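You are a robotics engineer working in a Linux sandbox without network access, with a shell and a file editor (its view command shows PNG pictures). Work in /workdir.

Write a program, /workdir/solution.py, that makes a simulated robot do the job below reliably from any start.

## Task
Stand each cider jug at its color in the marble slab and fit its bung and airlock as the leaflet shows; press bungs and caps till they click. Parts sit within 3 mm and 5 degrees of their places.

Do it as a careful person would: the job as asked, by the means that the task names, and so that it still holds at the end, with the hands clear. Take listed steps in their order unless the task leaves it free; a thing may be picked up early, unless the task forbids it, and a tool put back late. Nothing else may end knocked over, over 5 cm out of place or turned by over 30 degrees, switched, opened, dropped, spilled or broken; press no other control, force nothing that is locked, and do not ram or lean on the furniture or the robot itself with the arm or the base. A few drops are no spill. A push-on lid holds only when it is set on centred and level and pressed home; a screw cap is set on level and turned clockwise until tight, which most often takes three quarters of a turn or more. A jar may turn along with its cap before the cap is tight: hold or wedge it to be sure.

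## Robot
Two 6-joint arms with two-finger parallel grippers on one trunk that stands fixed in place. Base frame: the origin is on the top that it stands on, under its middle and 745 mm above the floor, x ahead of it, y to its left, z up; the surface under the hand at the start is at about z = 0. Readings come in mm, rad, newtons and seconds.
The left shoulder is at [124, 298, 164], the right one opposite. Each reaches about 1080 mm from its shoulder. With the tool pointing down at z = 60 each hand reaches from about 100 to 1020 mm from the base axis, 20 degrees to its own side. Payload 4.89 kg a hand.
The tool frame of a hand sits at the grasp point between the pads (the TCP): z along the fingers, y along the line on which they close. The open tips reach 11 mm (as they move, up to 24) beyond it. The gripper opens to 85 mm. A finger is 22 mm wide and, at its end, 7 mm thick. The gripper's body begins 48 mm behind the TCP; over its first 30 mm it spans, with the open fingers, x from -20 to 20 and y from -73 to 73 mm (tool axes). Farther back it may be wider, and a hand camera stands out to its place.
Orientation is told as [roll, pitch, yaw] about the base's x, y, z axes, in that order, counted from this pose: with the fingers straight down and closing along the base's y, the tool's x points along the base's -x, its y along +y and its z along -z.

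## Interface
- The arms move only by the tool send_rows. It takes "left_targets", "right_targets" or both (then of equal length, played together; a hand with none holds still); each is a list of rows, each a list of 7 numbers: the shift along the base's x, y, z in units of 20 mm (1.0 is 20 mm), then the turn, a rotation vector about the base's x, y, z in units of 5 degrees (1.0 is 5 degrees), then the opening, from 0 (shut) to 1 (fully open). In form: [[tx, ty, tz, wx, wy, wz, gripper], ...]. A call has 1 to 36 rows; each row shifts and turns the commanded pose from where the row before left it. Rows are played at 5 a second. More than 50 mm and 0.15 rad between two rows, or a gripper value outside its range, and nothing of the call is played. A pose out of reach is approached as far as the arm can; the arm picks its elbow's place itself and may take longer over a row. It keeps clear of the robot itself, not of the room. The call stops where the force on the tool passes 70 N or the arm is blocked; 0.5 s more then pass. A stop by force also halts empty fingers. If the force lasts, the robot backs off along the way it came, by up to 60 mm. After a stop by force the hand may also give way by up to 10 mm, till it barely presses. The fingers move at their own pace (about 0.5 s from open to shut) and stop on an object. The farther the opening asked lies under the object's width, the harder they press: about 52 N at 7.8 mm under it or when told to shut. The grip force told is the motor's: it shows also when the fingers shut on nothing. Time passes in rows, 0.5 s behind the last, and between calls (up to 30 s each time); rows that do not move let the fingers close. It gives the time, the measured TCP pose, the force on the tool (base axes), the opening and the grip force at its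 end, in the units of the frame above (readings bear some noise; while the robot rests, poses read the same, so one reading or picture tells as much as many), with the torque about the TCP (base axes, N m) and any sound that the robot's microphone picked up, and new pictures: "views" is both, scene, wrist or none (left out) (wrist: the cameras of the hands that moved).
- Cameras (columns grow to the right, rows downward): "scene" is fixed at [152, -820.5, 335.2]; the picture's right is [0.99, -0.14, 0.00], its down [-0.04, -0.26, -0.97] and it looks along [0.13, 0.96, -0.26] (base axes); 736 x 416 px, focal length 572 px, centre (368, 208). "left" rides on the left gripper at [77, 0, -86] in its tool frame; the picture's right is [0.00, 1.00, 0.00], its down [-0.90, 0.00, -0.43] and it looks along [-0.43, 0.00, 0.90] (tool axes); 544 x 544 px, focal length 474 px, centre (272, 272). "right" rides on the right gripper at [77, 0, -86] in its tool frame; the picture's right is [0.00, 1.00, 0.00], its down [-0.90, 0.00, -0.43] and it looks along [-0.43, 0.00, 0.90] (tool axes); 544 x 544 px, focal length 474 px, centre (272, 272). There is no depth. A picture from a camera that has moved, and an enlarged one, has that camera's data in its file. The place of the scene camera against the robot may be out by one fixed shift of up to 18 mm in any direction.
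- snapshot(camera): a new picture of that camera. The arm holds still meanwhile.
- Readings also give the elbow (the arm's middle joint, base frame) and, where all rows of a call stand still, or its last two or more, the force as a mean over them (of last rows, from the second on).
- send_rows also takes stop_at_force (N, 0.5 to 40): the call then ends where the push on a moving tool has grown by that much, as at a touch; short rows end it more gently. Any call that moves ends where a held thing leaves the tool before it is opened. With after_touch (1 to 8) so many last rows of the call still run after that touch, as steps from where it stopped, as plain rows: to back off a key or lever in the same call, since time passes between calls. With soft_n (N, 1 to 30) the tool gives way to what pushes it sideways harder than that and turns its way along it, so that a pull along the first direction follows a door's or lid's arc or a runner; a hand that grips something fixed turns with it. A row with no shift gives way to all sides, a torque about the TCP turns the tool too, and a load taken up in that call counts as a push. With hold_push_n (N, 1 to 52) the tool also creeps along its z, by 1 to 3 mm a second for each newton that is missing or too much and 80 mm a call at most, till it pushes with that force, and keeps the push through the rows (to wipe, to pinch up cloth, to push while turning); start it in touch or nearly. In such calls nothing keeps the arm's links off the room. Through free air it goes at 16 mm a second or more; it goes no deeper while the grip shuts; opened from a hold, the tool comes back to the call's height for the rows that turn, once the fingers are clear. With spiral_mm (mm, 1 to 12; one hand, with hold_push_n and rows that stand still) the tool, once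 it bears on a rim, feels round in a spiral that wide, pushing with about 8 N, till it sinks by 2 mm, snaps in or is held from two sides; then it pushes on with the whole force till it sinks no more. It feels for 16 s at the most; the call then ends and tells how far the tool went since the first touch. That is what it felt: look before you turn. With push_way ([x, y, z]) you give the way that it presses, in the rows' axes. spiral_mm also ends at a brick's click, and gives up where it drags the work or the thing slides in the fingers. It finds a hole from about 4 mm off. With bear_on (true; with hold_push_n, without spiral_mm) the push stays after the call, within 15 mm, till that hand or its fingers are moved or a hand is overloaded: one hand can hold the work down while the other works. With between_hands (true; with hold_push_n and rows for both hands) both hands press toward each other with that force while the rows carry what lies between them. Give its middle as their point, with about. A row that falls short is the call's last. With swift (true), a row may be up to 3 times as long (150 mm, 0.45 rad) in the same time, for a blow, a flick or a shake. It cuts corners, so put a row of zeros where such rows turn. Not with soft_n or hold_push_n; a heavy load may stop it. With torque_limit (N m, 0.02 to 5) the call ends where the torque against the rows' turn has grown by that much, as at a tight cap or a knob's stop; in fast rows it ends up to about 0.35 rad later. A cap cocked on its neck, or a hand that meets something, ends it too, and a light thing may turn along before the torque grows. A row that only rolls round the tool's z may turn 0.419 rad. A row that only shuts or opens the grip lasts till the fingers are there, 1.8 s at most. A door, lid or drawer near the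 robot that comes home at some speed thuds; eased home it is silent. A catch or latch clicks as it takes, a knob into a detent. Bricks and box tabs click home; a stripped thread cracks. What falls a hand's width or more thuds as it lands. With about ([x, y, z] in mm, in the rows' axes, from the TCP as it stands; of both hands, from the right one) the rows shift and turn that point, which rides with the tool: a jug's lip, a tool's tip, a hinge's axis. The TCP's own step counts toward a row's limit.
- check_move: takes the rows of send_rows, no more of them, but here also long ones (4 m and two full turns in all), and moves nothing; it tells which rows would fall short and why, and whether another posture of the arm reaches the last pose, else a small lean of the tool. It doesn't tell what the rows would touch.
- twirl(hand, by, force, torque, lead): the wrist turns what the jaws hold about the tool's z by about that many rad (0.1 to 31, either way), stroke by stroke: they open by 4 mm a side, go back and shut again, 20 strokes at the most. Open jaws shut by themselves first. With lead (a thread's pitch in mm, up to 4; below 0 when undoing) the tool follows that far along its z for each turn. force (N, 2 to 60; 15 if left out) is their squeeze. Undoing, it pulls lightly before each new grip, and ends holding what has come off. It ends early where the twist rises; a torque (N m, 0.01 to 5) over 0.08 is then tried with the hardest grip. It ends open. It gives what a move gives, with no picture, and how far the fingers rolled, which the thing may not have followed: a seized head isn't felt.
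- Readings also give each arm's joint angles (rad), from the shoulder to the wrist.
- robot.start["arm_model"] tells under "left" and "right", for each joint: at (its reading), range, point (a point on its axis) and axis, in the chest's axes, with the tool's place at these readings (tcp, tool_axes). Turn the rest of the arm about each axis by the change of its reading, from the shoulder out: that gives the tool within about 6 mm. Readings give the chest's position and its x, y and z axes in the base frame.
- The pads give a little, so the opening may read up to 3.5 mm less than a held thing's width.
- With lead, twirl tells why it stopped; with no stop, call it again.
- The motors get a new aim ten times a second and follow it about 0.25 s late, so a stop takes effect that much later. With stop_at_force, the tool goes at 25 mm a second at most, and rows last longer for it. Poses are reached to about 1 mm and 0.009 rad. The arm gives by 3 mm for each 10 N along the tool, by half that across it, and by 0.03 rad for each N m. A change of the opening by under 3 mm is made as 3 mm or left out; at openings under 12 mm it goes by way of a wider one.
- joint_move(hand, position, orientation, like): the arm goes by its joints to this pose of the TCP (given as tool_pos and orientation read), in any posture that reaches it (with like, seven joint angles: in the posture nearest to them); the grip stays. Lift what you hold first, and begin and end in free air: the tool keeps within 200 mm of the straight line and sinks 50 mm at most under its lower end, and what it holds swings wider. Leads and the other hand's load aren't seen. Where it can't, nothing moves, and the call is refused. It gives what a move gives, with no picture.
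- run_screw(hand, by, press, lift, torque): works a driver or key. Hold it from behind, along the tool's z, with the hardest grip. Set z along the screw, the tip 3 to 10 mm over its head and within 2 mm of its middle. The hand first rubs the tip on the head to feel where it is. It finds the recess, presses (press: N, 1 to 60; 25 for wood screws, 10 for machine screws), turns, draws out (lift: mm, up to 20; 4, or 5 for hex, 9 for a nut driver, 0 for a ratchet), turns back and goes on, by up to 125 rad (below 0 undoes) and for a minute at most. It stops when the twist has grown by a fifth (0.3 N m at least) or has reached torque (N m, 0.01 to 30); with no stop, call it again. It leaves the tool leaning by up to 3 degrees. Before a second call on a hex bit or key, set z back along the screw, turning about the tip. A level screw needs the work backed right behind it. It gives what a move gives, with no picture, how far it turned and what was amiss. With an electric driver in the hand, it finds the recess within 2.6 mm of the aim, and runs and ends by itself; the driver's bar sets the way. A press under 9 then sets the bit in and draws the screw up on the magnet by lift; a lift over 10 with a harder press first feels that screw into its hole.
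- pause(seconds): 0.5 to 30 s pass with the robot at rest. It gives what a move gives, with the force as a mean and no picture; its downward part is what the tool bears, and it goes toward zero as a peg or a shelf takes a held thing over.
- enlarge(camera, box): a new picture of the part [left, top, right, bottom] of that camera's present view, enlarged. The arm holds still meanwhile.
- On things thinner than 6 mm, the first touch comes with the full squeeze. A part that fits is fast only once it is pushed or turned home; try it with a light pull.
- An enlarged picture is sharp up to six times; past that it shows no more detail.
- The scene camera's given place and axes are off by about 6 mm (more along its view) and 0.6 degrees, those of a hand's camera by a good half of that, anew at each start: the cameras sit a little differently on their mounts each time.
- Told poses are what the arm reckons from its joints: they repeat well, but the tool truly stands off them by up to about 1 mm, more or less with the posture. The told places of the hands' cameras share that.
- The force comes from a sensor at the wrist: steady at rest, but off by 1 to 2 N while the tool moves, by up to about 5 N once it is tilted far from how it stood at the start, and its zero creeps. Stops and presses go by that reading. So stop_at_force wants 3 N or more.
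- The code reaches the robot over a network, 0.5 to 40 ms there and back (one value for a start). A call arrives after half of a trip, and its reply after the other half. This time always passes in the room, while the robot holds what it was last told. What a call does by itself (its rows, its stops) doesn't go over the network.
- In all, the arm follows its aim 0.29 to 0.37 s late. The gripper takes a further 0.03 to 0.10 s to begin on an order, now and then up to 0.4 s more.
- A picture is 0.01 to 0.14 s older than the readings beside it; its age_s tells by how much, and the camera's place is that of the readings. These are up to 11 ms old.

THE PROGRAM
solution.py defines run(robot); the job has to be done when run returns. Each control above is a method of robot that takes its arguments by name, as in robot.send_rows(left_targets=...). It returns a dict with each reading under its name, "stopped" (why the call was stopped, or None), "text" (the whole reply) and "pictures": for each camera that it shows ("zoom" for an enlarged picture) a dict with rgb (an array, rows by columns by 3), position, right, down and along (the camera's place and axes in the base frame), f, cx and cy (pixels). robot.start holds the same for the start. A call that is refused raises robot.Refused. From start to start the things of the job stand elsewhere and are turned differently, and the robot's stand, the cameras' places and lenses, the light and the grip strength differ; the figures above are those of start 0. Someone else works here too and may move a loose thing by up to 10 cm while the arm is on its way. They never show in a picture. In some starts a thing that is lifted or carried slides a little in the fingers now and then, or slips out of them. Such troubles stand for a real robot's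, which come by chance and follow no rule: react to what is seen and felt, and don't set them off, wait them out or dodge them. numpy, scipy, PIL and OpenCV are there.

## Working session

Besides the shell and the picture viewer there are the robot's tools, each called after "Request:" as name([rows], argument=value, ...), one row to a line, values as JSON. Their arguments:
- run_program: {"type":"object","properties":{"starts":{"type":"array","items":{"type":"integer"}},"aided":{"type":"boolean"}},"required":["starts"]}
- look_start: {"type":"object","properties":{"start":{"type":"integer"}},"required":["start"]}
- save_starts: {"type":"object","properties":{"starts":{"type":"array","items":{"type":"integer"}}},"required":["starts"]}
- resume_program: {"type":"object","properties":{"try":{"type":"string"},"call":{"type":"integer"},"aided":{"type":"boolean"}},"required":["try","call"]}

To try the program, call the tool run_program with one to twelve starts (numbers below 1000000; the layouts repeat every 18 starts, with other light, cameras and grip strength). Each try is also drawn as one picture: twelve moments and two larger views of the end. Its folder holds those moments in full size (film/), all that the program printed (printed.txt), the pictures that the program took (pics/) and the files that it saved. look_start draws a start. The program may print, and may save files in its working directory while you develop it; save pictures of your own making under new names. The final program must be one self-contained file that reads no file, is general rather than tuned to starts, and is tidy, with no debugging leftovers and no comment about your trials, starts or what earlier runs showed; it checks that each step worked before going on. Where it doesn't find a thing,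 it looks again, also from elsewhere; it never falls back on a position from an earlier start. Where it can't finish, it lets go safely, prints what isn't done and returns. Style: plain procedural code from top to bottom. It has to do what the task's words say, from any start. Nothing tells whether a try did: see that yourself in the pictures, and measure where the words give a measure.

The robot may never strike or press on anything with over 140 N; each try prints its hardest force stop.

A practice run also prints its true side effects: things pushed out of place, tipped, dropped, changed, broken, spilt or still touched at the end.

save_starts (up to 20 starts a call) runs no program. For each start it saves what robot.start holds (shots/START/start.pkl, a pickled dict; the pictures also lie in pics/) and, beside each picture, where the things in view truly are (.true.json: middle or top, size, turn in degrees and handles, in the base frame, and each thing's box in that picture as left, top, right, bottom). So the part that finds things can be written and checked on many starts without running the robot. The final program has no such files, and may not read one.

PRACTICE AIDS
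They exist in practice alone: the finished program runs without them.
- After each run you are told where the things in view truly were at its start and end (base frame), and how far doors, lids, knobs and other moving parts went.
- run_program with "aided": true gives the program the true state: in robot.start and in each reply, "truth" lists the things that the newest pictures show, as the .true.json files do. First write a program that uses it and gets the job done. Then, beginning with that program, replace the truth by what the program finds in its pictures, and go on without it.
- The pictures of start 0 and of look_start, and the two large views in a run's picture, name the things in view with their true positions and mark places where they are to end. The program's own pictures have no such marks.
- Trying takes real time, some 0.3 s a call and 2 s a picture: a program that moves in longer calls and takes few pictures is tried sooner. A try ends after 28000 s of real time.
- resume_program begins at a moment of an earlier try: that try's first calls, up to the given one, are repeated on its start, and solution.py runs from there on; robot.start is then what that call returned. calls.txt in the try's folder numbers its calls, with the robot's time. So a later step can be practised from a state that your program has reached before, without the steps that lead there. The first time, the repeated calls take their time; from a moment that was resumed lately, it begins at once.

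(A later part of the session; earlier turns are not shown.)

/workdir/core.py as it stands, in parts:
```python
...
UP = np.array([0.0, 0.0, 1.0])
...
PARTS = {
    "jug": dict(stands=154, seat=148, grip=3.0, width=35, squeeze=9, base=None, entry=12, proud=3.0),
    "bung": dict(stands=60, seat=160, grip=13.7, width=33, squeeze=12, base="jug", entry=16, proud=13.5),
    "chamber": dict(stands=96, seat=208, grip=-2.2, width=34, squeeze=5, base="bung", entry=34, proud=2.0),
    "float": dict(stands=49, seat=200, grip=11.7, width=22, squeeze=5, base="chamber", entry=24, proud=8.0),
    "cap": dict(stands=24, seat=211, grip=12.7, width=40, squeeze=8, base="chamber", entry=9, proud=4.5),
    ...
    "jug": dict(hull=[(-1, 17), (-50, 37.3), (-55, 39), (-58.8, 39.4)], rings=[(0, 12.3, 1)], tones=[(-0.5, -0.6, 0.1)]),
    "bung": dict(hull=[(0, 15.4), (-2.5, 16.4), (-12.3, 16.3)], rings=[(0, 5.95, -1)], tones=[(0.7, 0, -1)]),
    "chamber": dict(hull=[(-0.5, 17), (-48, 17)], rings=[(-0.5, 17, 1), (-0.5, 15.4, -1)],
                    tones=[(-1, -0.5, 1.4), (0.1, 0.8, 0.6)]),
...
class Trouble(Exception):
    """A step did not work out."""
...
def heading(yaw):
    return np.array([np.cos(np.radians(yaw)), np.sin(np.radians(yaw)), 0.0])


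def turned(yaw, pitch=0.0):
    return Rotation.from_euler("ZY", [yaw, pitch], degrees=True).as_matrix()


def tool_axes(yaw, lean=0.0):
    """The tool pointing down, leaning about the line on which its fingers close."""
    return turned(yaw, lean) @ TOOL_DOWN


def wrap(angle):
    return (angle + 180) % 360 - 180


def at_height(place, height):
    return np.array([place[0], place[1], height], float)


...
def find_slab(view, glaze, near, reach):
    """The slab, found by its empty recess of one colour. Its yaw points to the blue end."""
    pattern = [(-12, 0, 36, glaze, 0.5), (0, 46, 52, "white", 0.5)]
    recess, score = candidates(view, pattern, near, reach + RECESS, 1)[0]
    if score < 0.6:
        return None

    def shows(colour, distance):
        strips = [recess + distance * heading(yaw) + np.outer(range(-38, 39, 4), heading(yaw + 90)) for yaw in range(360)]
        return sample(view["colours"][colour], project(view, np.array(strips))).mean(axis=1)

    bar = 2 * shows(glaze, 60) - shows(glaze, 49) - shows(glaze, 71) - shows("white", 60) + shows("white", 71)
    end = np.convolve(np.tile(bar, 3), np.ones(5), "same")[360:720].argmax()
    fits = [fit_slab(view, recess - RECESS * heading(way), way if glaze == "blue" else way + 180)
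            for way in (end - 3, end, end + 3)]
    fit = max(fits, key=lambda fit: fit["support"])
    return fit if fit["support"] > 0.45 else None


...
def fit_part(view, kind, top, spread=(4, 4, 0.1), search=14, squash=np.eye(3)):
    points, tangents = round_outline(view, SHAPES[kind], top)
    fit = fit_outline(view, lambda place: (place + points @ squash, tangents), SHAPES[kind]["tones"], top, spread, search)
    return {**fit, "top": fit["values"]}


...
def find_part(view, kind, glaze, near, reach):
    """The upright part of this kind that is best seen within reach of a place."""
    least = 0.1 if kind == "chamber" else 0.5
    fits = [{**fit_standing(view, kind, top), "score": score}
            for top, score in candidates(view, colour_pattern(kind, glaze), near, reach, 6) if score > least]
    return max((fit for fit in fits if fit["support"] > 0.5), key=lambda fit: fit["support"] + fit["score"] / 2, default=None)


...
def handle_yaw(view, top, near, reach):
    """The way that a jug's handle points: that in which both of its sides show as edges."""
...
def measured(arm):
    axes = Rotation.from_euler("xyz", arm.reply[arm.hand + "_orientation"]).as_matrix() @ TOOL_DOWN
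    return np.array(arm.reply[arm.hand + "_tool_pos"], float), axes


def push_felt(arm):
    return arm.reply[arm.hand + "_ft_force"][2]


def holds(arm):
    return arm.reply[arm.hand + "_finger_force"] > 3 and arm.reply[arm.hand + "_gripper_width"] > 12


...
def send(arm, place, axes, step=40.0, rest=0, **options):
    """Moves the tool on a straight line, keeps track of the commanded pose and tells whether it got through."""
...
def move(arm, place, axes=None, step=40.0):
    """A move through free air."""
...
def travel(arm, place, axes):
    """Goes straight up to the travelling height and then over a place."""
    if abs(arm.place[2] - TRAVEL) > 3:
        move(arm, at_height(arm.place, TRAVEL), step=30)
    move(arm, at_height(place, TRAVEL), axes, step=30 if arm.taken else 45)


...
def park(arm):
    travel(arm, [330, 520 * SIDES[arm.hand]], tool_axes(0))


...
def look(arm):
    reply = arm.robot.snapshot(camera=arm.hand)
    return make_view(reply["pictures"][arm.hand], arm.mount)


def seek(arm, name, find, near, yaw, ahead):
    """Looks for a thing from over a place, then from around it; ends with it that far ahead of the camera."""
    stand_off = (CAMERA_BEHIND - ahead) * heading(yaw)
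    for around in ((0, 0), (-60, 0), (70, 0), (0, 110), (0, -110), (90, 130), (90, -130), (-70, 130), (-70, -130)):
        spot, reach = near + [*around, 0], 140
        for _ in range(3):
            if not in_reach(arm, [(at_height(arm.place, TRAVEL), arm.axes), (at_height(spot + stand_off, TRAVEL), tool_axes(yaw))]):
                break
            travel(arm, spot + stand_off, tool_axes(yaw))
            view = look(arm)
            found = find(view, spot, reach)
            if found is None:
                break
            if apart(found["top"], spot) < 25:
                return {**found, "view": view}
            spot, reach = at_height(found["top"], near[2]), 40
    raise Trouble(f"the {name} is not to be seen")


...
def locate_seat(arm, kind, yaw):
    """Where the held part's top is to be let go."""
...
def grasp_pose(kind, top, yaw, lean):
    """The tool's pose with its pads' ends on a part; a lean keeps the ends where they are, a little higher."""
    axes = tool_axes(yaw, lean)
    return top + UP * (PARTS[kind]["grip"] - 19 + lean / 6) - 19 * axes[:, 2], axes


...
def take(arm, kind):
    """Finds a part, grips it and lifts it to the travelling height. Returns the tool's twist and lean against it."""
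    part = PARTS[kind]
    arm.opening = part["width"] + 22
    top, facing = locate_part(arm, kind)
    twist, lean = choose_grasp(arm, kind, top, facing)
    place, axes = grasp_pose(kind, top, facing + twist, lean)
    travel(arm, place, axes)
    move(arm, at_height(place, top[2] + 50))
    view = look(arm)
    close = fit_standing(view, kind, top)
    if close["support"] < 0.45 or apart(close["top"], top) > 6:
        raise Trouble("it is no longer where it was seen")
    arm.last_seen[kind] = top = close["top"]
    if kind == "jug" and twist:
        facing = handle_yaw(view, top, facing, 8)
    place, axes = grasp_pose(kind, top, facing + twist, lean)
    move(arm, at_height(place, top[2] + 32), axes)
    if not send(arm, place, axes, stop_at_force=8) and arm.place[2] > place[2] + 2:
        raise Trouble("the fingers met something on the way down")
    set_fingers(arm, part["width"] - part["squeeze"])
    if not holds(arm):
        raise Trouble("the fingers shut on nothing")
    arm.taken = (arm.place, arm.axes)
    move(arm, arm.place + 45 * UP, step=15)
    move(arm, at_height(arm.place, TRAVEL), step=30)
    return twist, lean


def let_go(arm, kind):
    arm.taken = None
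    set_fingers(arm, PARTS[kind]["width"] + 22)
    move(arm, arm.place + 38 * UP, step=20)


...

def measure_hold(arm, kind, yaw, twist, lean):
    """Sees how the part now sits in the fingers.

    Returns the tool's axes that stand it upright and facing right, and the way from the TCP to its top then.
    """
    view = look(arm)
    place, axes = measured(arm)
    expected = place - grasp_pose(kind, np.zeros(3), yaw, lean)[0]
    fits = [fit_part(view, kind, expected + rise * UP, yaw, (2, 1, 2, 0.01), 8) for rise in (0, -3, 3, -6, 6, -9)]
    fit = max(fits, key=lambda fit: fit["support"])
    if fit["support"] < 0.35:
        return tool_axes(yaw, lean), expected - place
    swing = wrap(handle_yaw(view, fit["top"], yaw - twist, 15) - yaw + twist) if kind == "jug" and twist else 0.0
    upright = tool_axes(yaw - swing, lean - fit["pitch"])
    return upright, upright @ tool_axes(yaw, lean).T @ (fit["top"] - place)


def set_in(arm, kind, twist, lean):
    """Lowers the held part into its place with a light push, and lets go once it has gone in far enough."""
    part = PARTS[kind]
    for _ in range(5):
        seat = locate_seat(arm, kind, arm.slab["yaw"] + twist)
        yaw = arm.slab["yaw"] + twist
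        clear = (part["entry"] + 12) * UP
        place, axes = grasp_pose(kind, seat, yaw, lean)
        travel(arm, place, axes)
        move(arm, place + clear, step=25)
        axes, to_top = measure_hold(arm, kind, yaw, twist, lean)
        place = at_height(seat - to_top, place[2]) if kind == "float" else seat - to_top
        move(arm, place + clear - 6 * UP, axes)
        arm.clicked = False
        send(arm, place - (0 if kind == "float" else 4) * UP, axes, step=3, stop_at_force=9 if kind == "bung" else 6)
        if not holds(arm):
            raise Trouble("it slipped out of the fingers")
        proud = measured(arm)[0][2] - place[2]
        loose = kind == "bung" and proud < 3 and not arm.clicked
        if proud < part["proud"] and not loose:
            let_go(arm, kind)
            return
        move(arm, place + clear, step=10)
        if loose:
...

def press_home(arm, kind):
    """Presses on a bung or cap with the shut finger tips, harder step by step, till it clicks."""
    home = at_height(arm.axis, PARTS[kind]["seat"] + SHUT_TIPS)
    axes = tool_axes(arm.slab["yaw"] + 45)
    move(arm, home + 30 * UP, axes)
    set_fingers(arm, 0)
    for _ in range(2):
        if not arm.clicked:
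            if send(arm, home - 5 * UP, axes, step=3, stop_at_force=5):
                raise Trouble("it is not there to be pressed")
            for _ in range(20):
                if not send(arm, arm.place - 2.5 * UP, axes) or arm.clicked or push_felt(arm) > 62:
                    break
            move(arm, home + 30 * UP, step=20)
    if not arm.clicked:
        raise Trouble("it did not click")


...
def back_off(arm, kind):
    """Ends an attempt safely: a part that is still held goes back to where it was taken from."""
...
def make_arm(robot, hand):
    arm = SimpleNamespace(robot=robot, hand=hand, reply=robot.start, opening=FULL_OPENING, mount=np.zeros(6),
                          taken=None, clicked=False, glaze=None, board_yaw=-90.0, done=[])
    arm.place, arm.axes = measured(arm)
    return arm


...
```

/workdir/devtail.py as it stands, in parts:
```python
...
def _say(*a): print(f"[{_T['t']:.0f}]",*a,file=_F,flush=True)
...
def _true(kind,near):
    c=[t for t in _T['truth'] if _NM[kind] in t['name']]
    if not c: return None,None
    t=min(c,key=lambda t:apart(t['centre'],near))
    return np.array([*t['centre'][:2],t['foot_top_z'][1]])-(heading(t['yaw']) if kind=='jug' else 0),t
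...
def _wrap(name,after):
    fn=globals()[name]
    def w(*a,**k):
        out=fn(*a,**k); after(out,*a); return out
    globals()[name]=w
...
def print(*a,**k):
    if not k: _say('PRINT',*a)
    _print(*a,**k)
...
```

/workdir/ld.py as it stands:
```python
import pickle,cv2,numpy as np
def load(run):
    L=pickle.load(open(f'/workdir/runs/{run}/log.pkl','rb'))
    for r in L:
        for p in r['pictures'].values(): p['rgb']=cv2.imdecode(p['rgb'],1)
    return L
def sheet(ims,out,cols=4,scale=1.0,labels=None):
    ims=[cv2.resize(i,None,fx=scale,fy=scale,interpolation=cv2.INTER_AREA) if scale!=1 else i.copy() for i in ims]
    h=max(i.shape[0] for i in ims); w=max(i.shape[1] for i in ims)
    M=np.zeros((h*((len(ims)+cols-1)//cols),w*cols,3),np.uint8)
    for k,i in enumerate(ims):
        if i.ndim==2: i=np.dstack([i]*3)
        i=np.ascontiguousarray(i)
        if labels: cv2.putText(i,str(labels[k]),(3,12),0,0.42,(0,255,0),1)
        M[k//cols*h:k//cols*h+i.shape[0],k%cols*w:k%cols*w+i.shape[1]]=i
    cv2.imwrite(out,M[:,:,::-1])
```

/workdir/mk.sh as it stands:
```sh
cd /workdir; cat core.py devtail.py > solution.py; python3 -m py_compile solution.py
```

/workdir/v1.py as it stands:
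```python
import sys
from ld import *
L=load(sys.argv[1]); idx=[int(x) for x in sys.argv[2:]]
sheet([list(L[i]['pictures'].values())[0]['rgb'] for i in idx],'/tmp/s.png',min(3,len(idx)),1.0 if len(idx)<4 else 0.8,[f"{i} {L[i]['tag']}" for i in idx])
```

```bash
cd /workdir; cat > ed.py <<'E'
class Ed:
    def __init__(s,f='core.py'): s.f=f; s.s=open(f).read()
    def rep(s,a,b):
        assert s.s.count(a)==1,(a,s.s.count(a)); s.s=s.s.replace(a,b)
    def between(s,a,b,new):
        i=s.s.index(a); j=s.s.index(b,i) if b else len(s.s); s.s=s.s[:i]+new+s.s[j:]
    def save(s): open(s.f,'w').write(s.s)
E
python3 - <<'E'
from ed import *
e=Ed()
e.rep('''rings=[(0, 5.95, -1)], tones=[(0.7, 0, -1)]),''','''rings=[(0, 5.95, -1)],
                 tones=[(0.7, 0, -1), (0.5, 0.3, -0.5)]),''')
e.rep('''return fit if fit["support"] > 0.45 else None''','''return fit if fit["support"] > 0.55 else None''')
e.rep('''if fit["support"] > 0.5), key''','''if fit["support"] > 0.55), key''')
e.rep('''        spot, reach = near + [*around, 0], 140
''','''        if arm.taken and around[0] > 0:
            continue
        spot, reach = near + [*around, 0], 140
''')
e.rep('''    """Looks for a thing from over a place, then from around it; ends with it that far ahead of the camera."""''','''    """Looks for a thing from over a place, then from around it; ends with it that far ahead of the camera.

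    A held part is not carried farther out, where the leaflet stands.
    """''')
e.rep('move(arm, at_height(place, top[2] + 50))','move(arm, at_height(place, max(top[2] + 50, PARTS["chamber"]["stands"] + 30)))')
e.between('def measure_hold','def press_home','''def measure_hold(arm, kind, yaw, twist, lean):
    """Sees how the part now sits in the fingers.

    Returns the tool's axes that make it face right, and the way from the TCP to its top then.
    """
    view = look(arm)
    place = measured(arm)[0]
    expected = place - grasp_pose(kind, np.zeros(3), yaw, lean)[0]
    across = heading(yaw + 90)
    give = 1 - arm.reply[arm.hand + "_gripper_width"] / 32.6 if kind == "bung" else 0
    fits = [fit_part(view, kind, expected + rise * UP, (2, 2, 2), 8, np.eye(3) - give * np.outer(across, across))
            for rise in (0, -3, 3, -6, 6, -9)]
    fit = max(fits, key=lambda fit: fit["support"])
    if fit["support"] < 0.35:
        return tool_axes(yaw, lean), expected - place
    swing = wrap(handle_yaw(view, fit["top"], yaw - twist, 30) - yaw + twist) if kind == "jug" and twist else 0.0
    return tool_axes(yaw - swing, lean), turned(-swing) @ (fit["top"] - place)


def withdraw(arm, place):
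    """Draws the held part back to a place, unless a light pull shows that it is stuck and takes the jug along."""
    start = arm.place
    send(arm, start + 9 * UP, arm.axes, step=3, rest=3)
    if push_felt(arm) < arm.load - 3:
        send(arm, start, arm.axes, step=3, stop_at_force=8)
        return False
    move(arm, place, step=10)
    return True


def set_in(arm, kind, twist, lean):
    """Lowers the held part into its place with a light push, and lets go once it has gone in far enough.

    A bung that drops in without any drag will not catch: it is turned a little and set in again.
    """
    part = PARTS[kind]
    for _ in range(5):
        seat = locate_seat(arm, kind, arm.slab["yaw"] + twist)
        yaw = arm.slab["yaw"] + twist
        clear = (part["entry"] + 14) * UP
        place, axes = grasp_pose(kind, seat, yaw, lean)
        travel(arm, place, axes)
        move(arm, place + clear, step=25)
        axes, to_top = measure_hold(arm, kind, yaw, twist, lean)
        place = at_height(seat - to_top, place[2]) if kind == "float" else seat - to_top
        send(arm, place + clear - 6 * UP, axes, rest=2)
        arm.clicked, arm.load = False, push_felt(arm)
        send(arm, place - (0 if kind == "float" else 4) * UP, axes, step=3, stop_at_force=9 if kind == "bung" else 6)
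        if not holds(arm):
            raise Trouble("it slipped out of the fingers")
        proud = measured(arm)[0][2] - place[2]
        loose = kind == "bung" and proud < 3 and not arm.clicked
        if (proud < part["proud"] and not loose) or not withdraw(arm, place + clear):
            let_go(arm, kind)
            return
        if loose:
            twist += 30 if twist < 90 else -30
    raise Trouble("it does not go in")


''')
e.rep("taken=None, clicked=False,","taken=None, clicked=False, load=0.0,")
e.save()
E
./mk.sh; grep -n "cap call\|#6[0-9]" runs/017_start10/out.txt | head -20; grep -n "" runs/017_start10/calls.txt | sed -n 295,312p | cut -c1-150
```

```text
91:[339] ===== left cap call 300
92:[341] #61 seek cap [260.2, 351.3, 24.0] sup 1.00 err [0.2, 0.3, -0.0] tyaw -96.0 tilt 0 
94:[345] #62 close [-0.6, 0.4, -0.1] sup 0.95 err [-0.4, 0.7, -0.1] tyaw -96.0 tilt 0
95:[356] #63 seek chamber in the slab [329.0, 43.6, 208.0] sup 0.70 err [0.0, -0.4, -1.0] tyaw -92.0 tilt 0 
96:[358] #64 hold: slide [0.0, -0.8, -0.9] turn [0.0, 0.0, 0.0] sup 0.72 w 39.2 err [-0.2, -0.4, -1.0] tyaw -92.0 tilt 0
101:[378] ===== right cap call 340
102:[381] #66 seek cap [276.5, -254.4, 24.0] sup 0.92 err [0.5, 0.6, -0.0] tyaw -93.0 tilt 0 
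104:[385] #67 close [-1.2, -0.1, -0.0] sup 0.96 err [-0.7, 0.5, -0.0] tyaw -93.0 tilt 0
105:[396] #68 seek chamber in the slab [332.5, 156.7, 208.0] sup 0.69 err [-0.5, 0.7, 0.0] tyaw -92.0 tilt 0 
106:[399] #69 hold: slide [-0.9, -0.4, 0.2] turn [0.0, 0.0, -0.0] sup 0.81 w 39.2 err [-0.6, 0.1, -0.0] tyaw -92.0 tilt 0
295:295 333.2 s send_rows
296:296 333.2 s check_move
297:297 334.3 s send_rows
298:298 335.1 s send_rows
299:299 335.1 s snapshot
300:300 338.9 s send_rows
301:301 338.9 s check_move
302:302 340.1 s send_rows
303:303 340.1 s snapshot
304:304 340.2 s check_move
305:305 341.2 s send_rows
306:306 341.2 s snapshot
307:307 341.3 s check_move
308:308 341.3 s check_move
309:309 341.3 s check_move
310:310 341.3 s check_move
311:311 341.3 s check_move
312:312 343.4 s send_rows
```

```bash
cd /workdir; python3 - <<'E'
from ld import *
L=load('017_start10'); m={r['hand']:r['mount'].tolist() for r in L}
open('exp_tail.py','w').write(f'''
def _exp(robot):
    M={m}
    _T['calls']=0
    for hand,glaze,cap,axis,extra in (('left','blue',[260,351,24.],[329,44,208.],45),('right','brown',[276,-254,24.],[332,156,208.],22.5)):
        arm=make_arm(robot,hand); arm.mount=np.array(M[hand]); arm.glaze=glaze
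        arm.slab=dict(top=np.array([330,99,18.]),yaw=-92.); arm.axis=np.array(axis); arm.last_seen=dict(cap=np.array(cap)); arm.board_yaw=-96. if hand=='left' else -93.
        try:
            twist,lean=take(arm,'cap'); set_in(arm,'cap',twist+extra,lean); press_home(arm,'cap')
        except Trouble as t: print(hand,t); back_off(arm,'cap')
        park(arm)
_run=_exp
''')
E
cat core.py devtail.py exp_tail.py > solution.py
```

```text
(no output)
```

Request:
resume_program(try="017_start10", call=300, aided=true)

```text
start 10: the program ran to its end; ended at 419 s after 68 calls; force stops 0; side effects: none; picture: runs/018_start10/film.png
truly, at the start (base frame, mm): marble jug slab middle [330.0, 99.0, 9.0], turned -92.0 degrees; brown stoneware jug middle [376.0, -147.0, 83.0], turned -58.0 degrees; airlock chamber middle [277.0, -119.0, 55.0], turned -93.0 degrees; airlock float middle [371.0, -251.0, 31.0], turned -93.0 degrees; blue stoneware jug middle [367.0, 453.0, 83.0], turned -61.0 degrees; airlock float middle [355.0, 349.0, 31.0], turned -96.0 degrees; rubber bung middle [274.0, -182.0, 46.0], turned -93.0 degrees; airlock cap middle [276.0, -255.0, 18.0], turned -93.0 degrees; rubber bung middle [263.0, 425.0, 46.0], turned -96.0 degrees; airlock cap middle [260.0, 351.0, 18.0], turned -96.0 degrees; airlock leaflet middle [589.0, 124.0, 133.0], turned -98.0 degrees; blue jug board middle [317.0, 414.0, 24.0], turned -96.0 degrees; brown jug board middle [329.0, -189.0, 24.0], turned -93.0 degrees
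truly, at the end (base frame, mm): marble jug slab middle [330.0, 99.0, 9.0], turned -92.0 degrees; brown stoneware jug middle [332.0, 155.0, 77.0], turned -92.0 degrees; airlock chamber middle [333.0, 156.0, 167.0], turned -92.0 degrees; airlock float middle [332.0, 158.0, 182.0], turned -92.0 degrees; blue stoneware jug middle [329.0, 44.0, 77.0], turned -91.0 degrees; airlock chamber middle [329.0, 44.0, 167.0], turned -92.0 degrees; airlock float middle [330.0, 43.0, 182.0], turned -92.0 degrees; rubber bung middle [332.0, 156.0, 146.0], turned -92.0 degrees; airlock cap middle [333.0, 156.0, 205.0], turned -69.0 degrees; rubber bung middle [329.0, 45.0, 146.0], turned -92.0 degrees; airlock cap middle [329.0, 44.0, 205.0], turned -47.0 degrees; small green t-shirt middle [318.0, -476.0, 32.0], its own corners (two of the hem, then the upper outer ends) [[241.0, -481.0, 2.0], [311.0, -473.0, 1.0], [370.0, -570.0, 1.0], [264.0, -406.0, 1.0]], the middle of its top edge [409.0, -501.0, 2.0], 20% lying open; blue jug board middle [317.0, 414.0, 24.0], turned -96.0 degrees
```

```bash
cd /workdir; cat $(ls -d runs/018*)/out.txt | cut -c1-160
```

```text
[340] #0 seek cap [260.9, 351.0, 24.0] sup 1.00 err [0.9, 0.0, -0.0] tyaw -96.0 tilt 0 
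[340] grasp (45, 8) facing -96.0
[344] #1 close [-1.1, -0.0, 0.0] sup 0.83 err [-0.3, 0.0, -0.0] tyaw -96.0 tilt 0
[355] #2 seek chamber in the slab [329.0, 43.8, 208.0] sup 0.90 err [0.0, -0.2, -1.0] tyaw -92.0 tilt 0 
[358] #3 hold: slide [-1.4, -0.5, -0.5] turn [0.0, 0.0, 0.0] sup 0.79 w 39.2 err [-0.8, -0.3, 0.3] tyaw -47.0 tilt 0
[361]   guard 6 stopped off [0.2, -0.1, 6.2] F [0.2, -0.2, 1.3]
[370]   guard 5 stopped off [-0.0, -0.6, 7.5] F [0.5, -0.1, 0.9]
[374]    !! ['heard: snap']
[374]   press [5, 12, 17, 21, 25] z 234.7 True
[381] #4 seek cap [277.1, -254.2, 24.0] sup 0.96 err [1.1, 0.8, -0.0] tyaw -93.0 tilt 0 
[381] grasp (45, 0) facing -93.0
[385] #5 close [-1.4, -0.6, 0.0] sup 0.90 err [-0.4, 0.2, 0.0] tyaw -93.0 tilt 0
[396] #6 seek chamber in the slab [332.6, 156.5, 208.0] sup 0.89 err [-0.4, 0.5, 0.0] tyaw -92.0 tilt 0 
[399] #7 hold: slide [-1.2, -0.1, -1.3] turn [0.0, 0.0, 0.0] sup 0.88 w 39.2 err [-0.8, 0.3, -0.4] tyaw -69.0 tilt 0
[402]   guard 6 stopped off [-0.0, 0.2, 4.7] F [-1.5, 0.4, 2.2]
[411]   guard 5 stopped off [-0.3, 0.1, 6.5] F [-0.7, -0.6, 1.8]
[413]    !! ['heard: snap']
[413]   press [5, 11, 14] z 234.7 True
```

```bash
cd /workdir; grep "bung call" runs/017_start10/out.txt; python3 - <<'E'
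from ld import *
L=load('017_start10'); m={r['hand']:r['mount'].tolist() for r in L}
open('exp_tail.py','w').write(f'''
_wrap('withdraw',lambda o,arm,*a:_say('withdraw',o,'load',arm.load))
_s2=send
def send(arm,place,axes,step=40.0,rest=0,**o):
    out=_s2(arm,place,axes,step,rest,**o)
    if rest==3: _say('pull',push_felt(arm),measured(arm)[0])
    return out
def _exp(robot):
    M={m}
    _T['calls']=0
    for hand,glaze,cap,axis,extra in (('left','blue',[263,425,60.],[329,44,208.],42),('right','brown',[274,-182,60.],[332,156,208.],0)):
        arm=make_arm(robot,hand); arm.mount=np.array(M[hand]); arm.glaze=glaze
        arm.slab=dict(top=np.array([330,99,18.]),yaw=-92.); arm.axis=np.array(axis); arm.last_seen=dict(bung=np.array(cap)); arm.board_yaw=-96. if hand=='left' else -93.
        if hand=='right': PARTS['bung']['proud']=-50
        try:
            twist,lean=take(arm,'bung'); set_in(arm,'bung',twist+extra,lean); press_home(arm,'bung')
        except Trouble as t: print(hand,t); back_off(arm,'bung')
        park(arm)
_run=_exp
''')
E
cat core.py devtail.py exp_tail.py > solution.py
```

```text
[124] ===== left bung call 106
[165] ===== right bung call 144
```

Request:
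resume_program(try="017_start10", call=106, aided=true)

```text
start 10: the program ran to its end; ended at 308 s after 148 calls; force stops 0; side effects: none; picture: runs/019_start10/film.png
truly, at the start (base frame, mm): marble jug slab middle [330.0, 99.0, 9.0], turned -92.0 degrees; brown stoneware jug middle [376.0, -147.0, 83.0], turned -58.0 degrees; airlock chamber middle [277.0, -119.0, 55.0], turned -93.0 degrees; airlock float middle [371.0, -251.0, 31.0], turned -93.0 degrees; blue stoneware jug middle [367.0, 453.0, 83.0], turned -61.0 degrees; airlock float middle [355.0, 349.0, 31.0], turned -96.0 degrees; rubber bung middle [274.0, -182.0, 46.0], turned -93.0 degrees; airlock cap middle [276.0, -255.0, 18.0], turned -93.0 degrees; rubber bung middle [263.0, 425.0, 46.0], turned -96.0 degrees; airlock cap middle [260.0, 351.0, 18.0], turned -96.0 degrees; airlock leaflet middle [589.0, 124.0, 133.0], turned -98.0 degrees; blue jug board middle [317.0, 414.0, 24.0], turned -96.0 degrees; brown jug board middle [329.0, -189.0, 24.0], turned -93.0 degrees
truly, at the end (base frame, mm): marble jug slab middle [330.0, 99.0, 9.0], turned -92.0 degrees; brown stoneware jug middle [333.0, 156.0, 77.0], turned -92.0 degrees; airlock chamber middle [277.0, -119.0, 55.0], turned -93.0 degrees; airlock float middle [371.0, -251.0, 31.0], turned -93.0 degrees; blue stoneware jug middle [329.0, 44.0, 77.0], turned -92.0 degrees; airlock chamber middle [270.0, 487.0, 55.0], turned -96.0 degrees; airlock float middle [355.0, 349.0, 31.0], turned -96.0 degrees; rubber bung middle [275.0, -181.0, 46.0], turned -92.0 degrees; airlock cap middle [276.0, -255.0, 18.0], turned -93.0 degrees; rubber bung middle [262.0, 427.0, 60.0], turned 177.0 degrees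; airlock cap middle [260.0, 351.0, 18.0], turned -96.0 degrees; small green t-shirt middle [318.0, -476.0, 32.0], its own corners (two of the hem, then the upper outer ends) [[241.0, -481.0, 2.0], [311.0, -473.0, 1.0], [370.0, -570.0, 1.0], [264.0, -406.0, 1.0]], the middle of its top edge [409.0, -501.0, 2.0], 20% lying open; blue jug board middle [317.0, 414.0, 24.0], turned -96.0 degrees
left it does not go in
right it does not go in
```

```bash
cd /workdir; cat $(ls -d runs/019*)/out.txt | cut -c1-160
```

```text
[125] #0 seek bung [263.1, 424.4, 60.0] sup 0.73 err [0.1, -0.6, -0.0] tyaw -96.0 tilt 0 
[125] grasp (45, 4) facing -95.9
[129] #1 close [-0.1, -0.0, 0.0] sup 0.68 err [0.0, -0.6, -0.0] tyaw -96.0 tilt 0
[139] #2 seek jug in the slab [329.0, 44.5, 148.0] sup 0.76 err [1.0, -0.5, 0.0] tyaw -91.0 tilt 0 
[142] #3 hold: slide [-1.9, -0.3, -0.7] turn [0.0, 0.0, 0.0] sup 0.77 w 24.5 err [-0.7, -0.0, -0.1] tyaw -51.0 tilt 0
[147]   guard 9 through off [-0.4, 0.4, 0.8] F [0.0, 2.3, 2.9]
[149] pull -0.3 [331.7  45.1 180.5]
[150] withdraw True load 1.0
[153] #4 seek jug in the slab [328.8, 44.5, 148.0] sup 0.79 err [-0.2, -0.5, 0.0] tyaw -91.0 tilt 0 
[156] #5 hold: slide [-0.0, 0.0, 0.0] turn [0.0, 0.0, 0.0] sup 0.22 w 30.8 err [9.4, 4.9, -40.9] tyaw -123.0 tilt 42
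[160]   guard 9 through off [0.7, 0.5, 1.6] F [-0.9, 1.0, 4.1]
[161] pull 0.1 [330.5  45.7 178.7]
[163] withdraw True load 0.5
[166] #6 seek jug in the slab [328.7, 44.5, 148.0] sup 0.78 err [-0.4, -0.5, 0.0] tyaw -91.0 tilt 0 
[168] #7 hold: slide [0.0, 0.0, 0.0] turn [0.0, 0.0, 0.0] sup 0.20 w 30.8 err [10.3, -0.4, -40.9] tyaw -154.0 tilt 42
[172]   guard 9 through off [-0.1, -0.2, 1.5] F [-0.5, 0.4, 3.8]
[174] pull -0.4 [329.7  44.1 179.8]
[175] withdraw True load 0.0
[178] #8 seek jug in the slab [328.8, 44.4, 148.0] sup 0.80 err [-0.2, -0.6, 0.0] tyaw -91.0 tilt 0 
[181] #9 hold: slide [-0.0, 0.0, 0.0] turn [0.0, 0.0, 0.0] sup 0.23 w 30.4 err [9.2, 5.2, -40.8] tyaw -124.0 tilt 42
[185]   guard 9 through off [0.2, 0.5, 1.8] F [0.2, 0.2, 3.1]
[187] pull -0.2 [330.1  45.3 179.3]
[188] withdraw True load 0.3
[191] #10 seek jug in the slab [328.6, 44.4, 148.0] sup 0.78 err [-0.5, -0.6, 0.0] tyaw -91.0 tilt 0 
[194] #11 hold: slide [0.0, 0.0, 0.0] turn [0.0, 0.0, 0.0] sup 0.19 w 30.4 err [11.0, -0.3, -41.1] tyaw -154.0 tilt 42
[198]   guard 9 through off [-0.2, -0.3, 1.6] F [-0.8, 0.7, 4.2]
[200] pull -0.7 [329.5  44.1 179.5]
[201] withdraw True load 0.2
[201] PRINT left it does not go in
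[212]   guard 6 through off [-0.6, 0.9, 0.6] F [-1.0, -0.1, 3.1]
[220] #12 seek bung [274.6, -181.3, 60.0] sup 0.79 err [0.6, 0.7, -0.0] tyaw -93.0 tilt 0 
[220] grasp (45, 0) facing -92.5
[224] #13 close [-0.9, -0.3, 0.0] sup 0.82 err [-0.3, 0.4, 0.0] tyaw -93.0 tilt 0
[235] #14 seek jug in the slab [332.1, 155.6, 148.0] sup 0.80 err [0.1, 0.6, -0.0] tyaw -92.0 tilt 0 
[238] #15 hold: slide [-0.6, -0.3, -0.5] turn [0.0, 0.0, 0.0] sup 0.80 w 26.8 err [-1.1, 0.0, 0.1] tyaw -92.0 tilt 0
[241]   guard 9 stopped off [0.6, 0.1, 13.6] F [-0.2, -0.1, -0.7]
[243] pull 0.0 [332.9 155.  193.8]
[244] withdraw True load 1.1
[246] #16 seek jug in the slab [333.5, 156.2, 148.0] sup 0.83 err [0.5, 0.2, -0.0] tyaw -92.0 tilt 0 
[249] #17 hold: slide [-0.3, -0.2, -0.4] turn [0.0, 0.0, 0.0] sup 0.70 w 32.8 err [-0.0, 0.5, -1.2] tyaw -92.0 tilt 2
[253]   guard 9 stopped off [-0.2, 0.1, 14.1] F [-0.9, -0.1, 0.0]
[254] pull -0.2 [333.6 156.2 193.3]
[256] withdraw True load 1.1
[258] #18 seek jug in the slab [333.7, 156.7, 148.0] sup 0.76 err [0.6, -0.3, 0.0] tyaw -92.0 tilt 0 
[261] #19 hold: slide [-0.6, -0.0, -0.1] turn [0.0, 0.0, 0.0] sup 0.69 w 32.8 err [-0.6, 0.1, -0.9] tyaw -92.0 tilt 2
[264]   guard 9 stopped off [-0.1, -0.7, 14.5] F [-0.7, 0.1, -0.4]
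[266] pull 0.1 [334.2 155.9 193.6]
[267] withdraw True load 1.0
[270] #20 seek jug in the slab [334.0, 156.7, 148.0] sup 0.82 err [0.9, -0.3, -0.0] tyaw -92.0 tilt 0 
[272] #21 hold: slide [-0.7, -0.2, -0.5] turn [0.0, 0.0, 0.0] sup 0.63 w 32.8 err [-0.1, 0.3, -1.1] tyaw -92.0 tilt 3
[276]   guard 9 stopped off [-0.5, -0.4, 14.5] F [-1.1, -0.1, 0.0]
[278] pull -0.4 [334.5 156.5 194.2]
[279] withdraw True load 0.1
[281] #22 seek jug in the slab [333.7, 156.4, 148.0] sup 0.77 err [0.7, -0.6, -0.0] tyaw -92.0 tilt 0 
[284] #23 hold: slide [-0.8, -0.0, 0.3] turn [0.0, 0.0, 0.0] sup 0.62 w 32.8 err [0.0, 0.8, -0.7] tyaw -92.0 tilt 3
[287]   guard 9 stopped off [-0.3, -0.0, 14.7] F [-0.7, -0.8, 0.3]
[289] pull 0.0 [334.  155.8 193.8]
[290] withdraw True load 0.8
[290] PRINT right it does not go in
[301]   guard 6 stopped off [1.1, 0.3, 3.5] F [-0.4, 0.3, 1.2]
```

```bash
cd /workdir; python3 v1.py 019_start10 3 4 5 7 15 17; python3 - <<'E'
from ld import *
for run in ('019_start10','017_start10'):
  L=load(run)
  print([(i,r['tag'].split('/')[-1][-8:],r[r['hand']+'_gripper_width'],r[r['hand']+'_finger_force']) for i,r in enumerate(L) if r['tag'].split(' ')[0] in('bung','') and ('seat' in r['tag'] or 'hold' in r['tag'])][:16])
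E
```

```text
[(2, 'ate_seat', 24.5, 26.3), (3, 'ure_hold', 24.5, 26.4), (4, 'ate_seat', 30.8, 55.5), (5, 'ure_hold', 30.8, 54.6), (6, 'ate_seat', 30.8, 54.7), (7, 'ure_hold', 30.8, 55.1), (8, 'ate_seat', 30.4, 54.5), (9, 'ure_hold', 30.4, 54.2), (10, 'ate_seat', 30.4, 54.4), (11, 'ure_hold', 30.4, 54.4), (14, 'ate_seat', 24.8, 24.0), (15, 'ure_hold', 26.8, 29.4), (16, 'ate_seat', 32.8, 60.8), (17, 'ure_hold', 32.8, 60.9), (18, 'ate_seat', 32.8, 60.5), (19, 'ure_hold', 32.8, 60.3)]
[(31, 'ate_seat', 24.8, 25.0), (32, 'ure_hold', 29.2, 42.7), (36, 'ate_seat', 24.5, 25.6), (37, 'ure_hold', 29.2, 45.6)]
```

View /tmp/s.png

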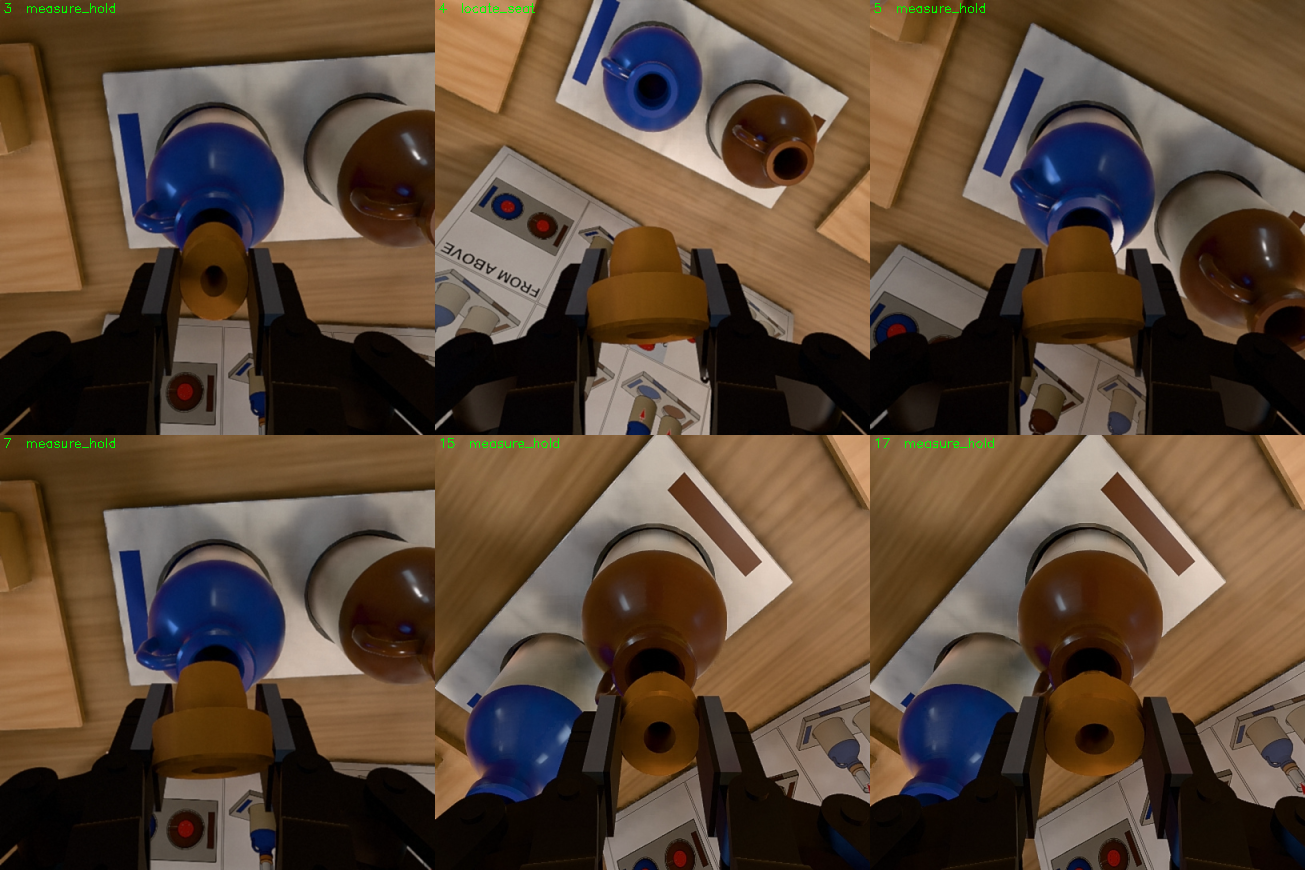

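```bash
cd /workdir; python3 - <<'E'
from ld import *
L=load('019_start10'); print(L[3]['call'],L[3]['t'] if 't' in L[3] else '')
E
sed -n 125,136p runs/019_start10/calls.txt
cat > exp_tail.py <<'E'
def _exp(robot):
    _T['calls']=0
    arm=make_arm(robot,'left'); arm.opening=21
    def rep(tag):
        r=robot.snapshot(camera='left'); p,t=_true('bung',[329,44]); a=arm.reply
        _say(tag,'tcp',a['left_tool_pos'],'w',a['left_gripper_width'],a['left_finger_force'],'F',a['left_ft_force'],'bung',t['centre'],t['yaw'],t['tilt'])
    top=np.array([329,44.5,160.]); yaw=np.degrees(np.arctan2(-arm.axes[0,1],arm.axes[1,1]))
    def go(h,dy=0):
        p,a=grasp_pose('bung',top+h*UP+1.5*heading(yaw+dy),yaw+dy,4); send(arm,p,a,step=3,rest=2,stop_at_force=15); rep(f'h {h} dy {dy}')
    for h in (22,17,12,8,4): go(h)
    for dy in (8,16,24,32,40,48): go(4,dy)
    go(0,48)
_run=_exp
E
cat core.py devtail.py exp_tail.py > solution.py
```

```text
20 
125 142.2 s send_rows
126 142.2 s snapshot
127 144.2 s send_rows
128 146.8 s send_rows
129 148.7 s send_rows
130 149.9 s send_rows
131 149.9 s check_move
132 151.3 s send_rows
133 152.8 s send_rows
134 152.8 s snapshot
135 153.9 s send_rows
136 155.5 s send_rows
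```

Request:
resume_program(try="019_start10", call=126, aided=true)

```text
start 10: the program ran to its end; ended at 159 s after 24 calls; force stops 0; side effects: cider bung is still touched; picture: runs/020_start10/film.png
truly, at the start (base frame, mm): marble jug slab middle [330.0, 99.0, 9.0], turned -92.0 degrees; brown stoneware jug middle [376.0, -147.0, 83.0], turned -58.0 degrees; airlock chamber middle [277.0, -119.0, 55.0], turned -93.0 degrees; airlock float middle [371.0, -251.0, 31.0], turned -93.0 degrees; blue stoneware jug middle [367.0, 453.0, 83.0], turned -61.0 degrees; airlock float middle [355.0, 349.0, 31.0], turned -96.0 degrees; rubber bung middle [274.0, -182.0, 46.0], turned -93.0 degrees; airlock cap middle [276.0, -255.0, 18.0], turned -93.0 degrees; rubber bung middle [263.0, 425.0, 46.0], turned -96.0 degrees; airlock cap middle [260.0, 351.0, 18.0], turned -96.0 degrees; airlock leaflet middle [589.0, 124.0, 133.0], turned -98.0 degrees; blue jug board middle [317.0, 414.0, 24.0], turned -96.0 degrees; brown jug board middle [329.0, -189.0, 24.0], turned -93.0 degrees
truly, at the end (base frame, mm): marble jug slab middle [330.0, 99.0, 9.0], turned -92.0 degrees; brown stoneware jug middle [332.0, 154.0, 77.0], turned -92.0 degrees; airlock chamber middle [277.0, -119.0, 55.0], turned -93.0 degrees; airlock float middle [371.0, -251.0, 31.0], turned -93.0 degrees; blue stoneware jug middle [329.0, 43.0, 77.0], turned -101.0 degrees; airlock chamber middle [270.0, 487.0, 55.0], turned -96.0 degrees; rubber bung middle [274.0, -182.0, 46.0], turned -93.0 degrees; airlock cap middle [276.0, -255.0, 18.0], turned -93.0 degrees; rubber bung middle [329.0, 44.0, 149.0], turned -2.0 degrees; brown jug board middle [329.0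, -189.0, 24.0], turned -93.0 degrees; airlock leaflet middle [589.0, 124.0, 133.0], turned -98.0 degrees; small green t-shirt middle [318.0, -476.0, 32.0], its own corners (two of the hem, then the upper outer ends) [[241.0, -481.0, 2.0], [311.0, -473.0, 1.0], [370.0, -570.0, 1.0], [264.0, -406.0, 1.0]], the middle of its top edge [409.0, -501.0, 2.0], 20% lying open; blue jug board middle [317.0, 414.0, 24.0], turned -96.0 degrees
```

```bash
cd /workdir; cat $(ls -d runs/020*)/out.txt | grep -v "guard 15 through" | cut -c1-170; cat $(ls -d runs/020*)/printed.txt | tail -5
```

```text
[144] h 22 dy 0 tcp [331.7, 44.5, 196.4] w 32.8 60.6 F [-0.1, -0.4, 0.8] bung [329.0, 45.0, 168.0] -51.0 0
[145] h 17 dy 0 tcp [331.5, 44.7, 191.3] w 32.8 61.1 F [-0.5, -0.2, 0.2] bung [329.0, 45.0, 163.0] -51.0 0
[147] h 12 dy 0 tcp [331.7, 44.6, 186.6] w 32.8 61.0 F [-0.5, -0.1, 0.7] bung [329.0, 45.0, 158.0] -51.0 0
[148] h 8 dy 0 tcp [331.7, 44.5, 182.6] w 32.8 60.5 F [0.0, 0.6, 0.7] bung [329.0, 45.0, 154.0] -51.0 0
[150] h 4 dy 0 tcp [331.7, 44.7, 178.4] w 32.8 60.8 F [0.7, 0.3, 0.6] bung [329.0, 45.0, 150.0] -51.0 0
[151] h 4 dy 8 tcp [331.7, 44.9, 178.2] w 32.8 60.4 F [0.0, -0.1, 0.2] bung [329.0, 45.0, 149.0] -42.0 0
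[152] h 4 dy 16 tcp [331.7, 45.0, 178.1] w 32.8 60.5 F [0.3, 0.2, 0.4] bung [329.0, 44.0, 149.0] -35.0 0
[153] h 4 dy 24 tcp [331.7, 45.4, 178.5] w 32.8 60.6 F [-0.4, -0.4, 0.5] bung [329.0, 45.0, 150.0] -27.0 1
[155] h 4 dy 32 tcp [331.9, 45.5, 178.2] w 32.8 60.6 F [-1.1, -1.0, 0.7] bung [329.0, 44.0, 149.0] -18.0 0
[156] h 4 dy 40 tcp [331.5, 45.8, 178.1] w 32.8 60.0 F [0.2, -1.1, 0.3] bung [329.0, 44.0, 149.0] -10.0 0
[157] h 4 dy 48 tcp [331.2, 46.3, 178.0] w 32.8 61.1 F [1.3, -2.1, 0.2] bung [329.0, 45.0, 149.0] -2.0 0
[159] h 0 dy 48 tcp [331.5, 45.9, 177.9] w 32.8 60.6 F [-0.1, -1.1, 8.0] bung [329.0, 44.0, 149.0] -2.0 0
```

```bash
cd /workdir; cat > exp_tail.py <<'E'
def _exp(robot):
    _T['calls']=0
    arm=make_arm(robot,'left'); arm.opening=21
    def rep(tag):
        r=robot.snapshot(camera='left'); p,t=_true('bung',[329,44]); a=arm.reply
        _say(tag,'tcp',a['left_tool_pos'],'w',a['left_gripper_width'],a['left_finger_force'],'F',a['left_ft_force'],'bung',t['centre'],t['yaw'],t['tilt'])
    top=np.array([329,44.5,160.]); yaw=-92+45+42
    p,a=grasp_pose('bung',top+1.9*heading(yaw)+0.7*UP,yaw,4); arm.axes=a
    rep('start')
    send(arm,p+24*UP,a,rest=2); rep('24')
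    for h in (14,6,0,-4):
        send(arm,p+h*UP,a,step=3,stop_at_force=9); rep(h)
    send(arm,p+5*UP,a,step=3,rest=3); rep(5)
    send(arm,p+30*UP,a,step=10); rep(30)
    send(arm,p+130*UP,a,step=30); rep(130)
_run=_exp
E
cat core.py devtail.py exp_tail.py > solution.py
```

```text
(no output)
```

Request:
resume_program(try="019_start10", call=126, aided=true)

```text
start 10: the program ran to its end; ended at 154 s after 17 calls; force stops 0; side effects: cider bung is still touched; picture: runs/021_start10/film.png
truly, at the start (base frame, mm): marble jug slab middle [330.0, 99.0, 9.0], turned -92.0 degrees; brown stoneware jug middle [376.0, -147.0, 83.0], turned -58.0 degrees; airlock chamber middle [277.0, -119.0, 55.0], turned -93.0 degrees; airlock float middle [371.0, -251.0, 31.0], turned -93.0 degrees; blue stoneware jug middle [367.0, 453.0, 83.0], turned -61.0 degrees; airlock float middle [355.0, 349.0, 31.0], turned -96.0 degrees; rubber bung middle [274.0, -182.0, 46.0], turned -93.0 degrees; airlock cap middle [276.0, -255.0, 18.0], turned -93.0 degrees; rubber bung middle [263.0, 425.0, 46.0], turned -96.0 degrees; airlock cap middle [260.0, 351.0, 18.0], turned -96.0 degrees; airlock leaflet middle [589.0, 124.0, 133.0], turned -98.0 degrees; blue jug board middle [317.0, 414.0, 24.0], turned -96.0 degrees; brown jug board middle [329.0, -189.0, 24.0], turned -93.0 degrees
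truly, at the end (base frame, mm): marble jug slab middle [330.0, 99.0, 9.0], turned -92.0 degrees; brown stoneware jug middle [332.0, 154.0, 77.0], turned -92.0 degrees; airlock chamber middle [277.0, -119.0, 55.0], turned -93.0 degrees; airlock float middle [371.0, -251.0, 31.0], turned -93.0 degrees; blue stoneware jug middle [329.0, 44.0, 77.0], turned -91.0 degrees; airlock chamber middle [270.0, 487.0, 55.0], turned -96.0 degrees; rubber bung middle [274.0, -182.0, 46.0], turned -93.0 degrees; airlock cap middle [276.0, -255.0, 18.0], turned -93.0 degrees; rubber bung middle [329.0, 45.0, 276.0], turned -51.0 degrees; small green t-shirt middle [318.0, -476.0, 32.0], its own corners (two of the hem, then the upper outer ends) [[241.0, -481.0, 2.0], [311.0, -473.0, 1.0], [370.0, -570.0, 1.0], [264.0, -406.0, 1.0]], the middle of its top edge [409.0, -501.0, 2.0], 20% lying open; airlock leaflet middle [589.0, 124.0, 133.0], turned -98.0 degrees; brown jug board middle [329.0, -189.0, 24.0], turned -93.0 degrees
```

```bash
cd /workdir; cat $(ls -d runs/021*)/out.txt | grep -v "guard 9 through" | cut -c1-170
```

```text
[0] start tcp [330.5, 44.9, 204.7] w 24.5 26.3 F [0.3, 0.6, 1.2] bung [328.0, 45.0, 176.0] -51.0 0
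[144] 24 tcp [331.9, 44.9, 199.2] w 32.8 60.7 F [-0.2, -0.1, 0.8] bung [329.0, 45.0, 171.0] -51.0 0
[146] 14 tcp [332.1, 44.7, 189.3] w 32.8 60.5 F [0.2, 0.1, 0.4] bung [330.0, 45.0, 161.0] -51.0 0
[147] 6 tcp [332.1, 44.8, 180.9] w 32.8 61.1 F [0.5, 0.4, 0.4] bung [330.0, 45.0, 152.0] -51.0 0
[148] 0 tcp [331.9, 44.9, 174.8] w 32.8 60.4 F [0.4, 0.4, 0.6] bung [329.0, 45.0, 146.0] -51.0 0
[149]   guard 9 stopped off [-0.2, 0.6, 3.6] F [0.2, 0.0, 1.1]
[149] -4 tcp [332.0, 44.8, 174.6] w 32.8 60.4 F [0.2, 0.0, 1.1] bung [330.0, 45.0, 146.0] -51.0 0
[151] 5 tcp [332.0, 44.7, 180.0] w 32.8 60.7 F [0.0, 0.3, -0.3] bung [329.0, 45.0, 151.0] -51.0 0
[152] 30 tcp [332.0, 44.7, 205.2] w 32.8 61.0 F [-0.1, -0.2, -0.5] bung [329.0, 45.0, 176.0] -51.0 0
[154] 130 tcp [331.3, 44.8, 305.0] w 32.8 60.9 F [0.0, 0.6, 0.3] bung [329.0, 45.0, 276.0] -51.0 0
```

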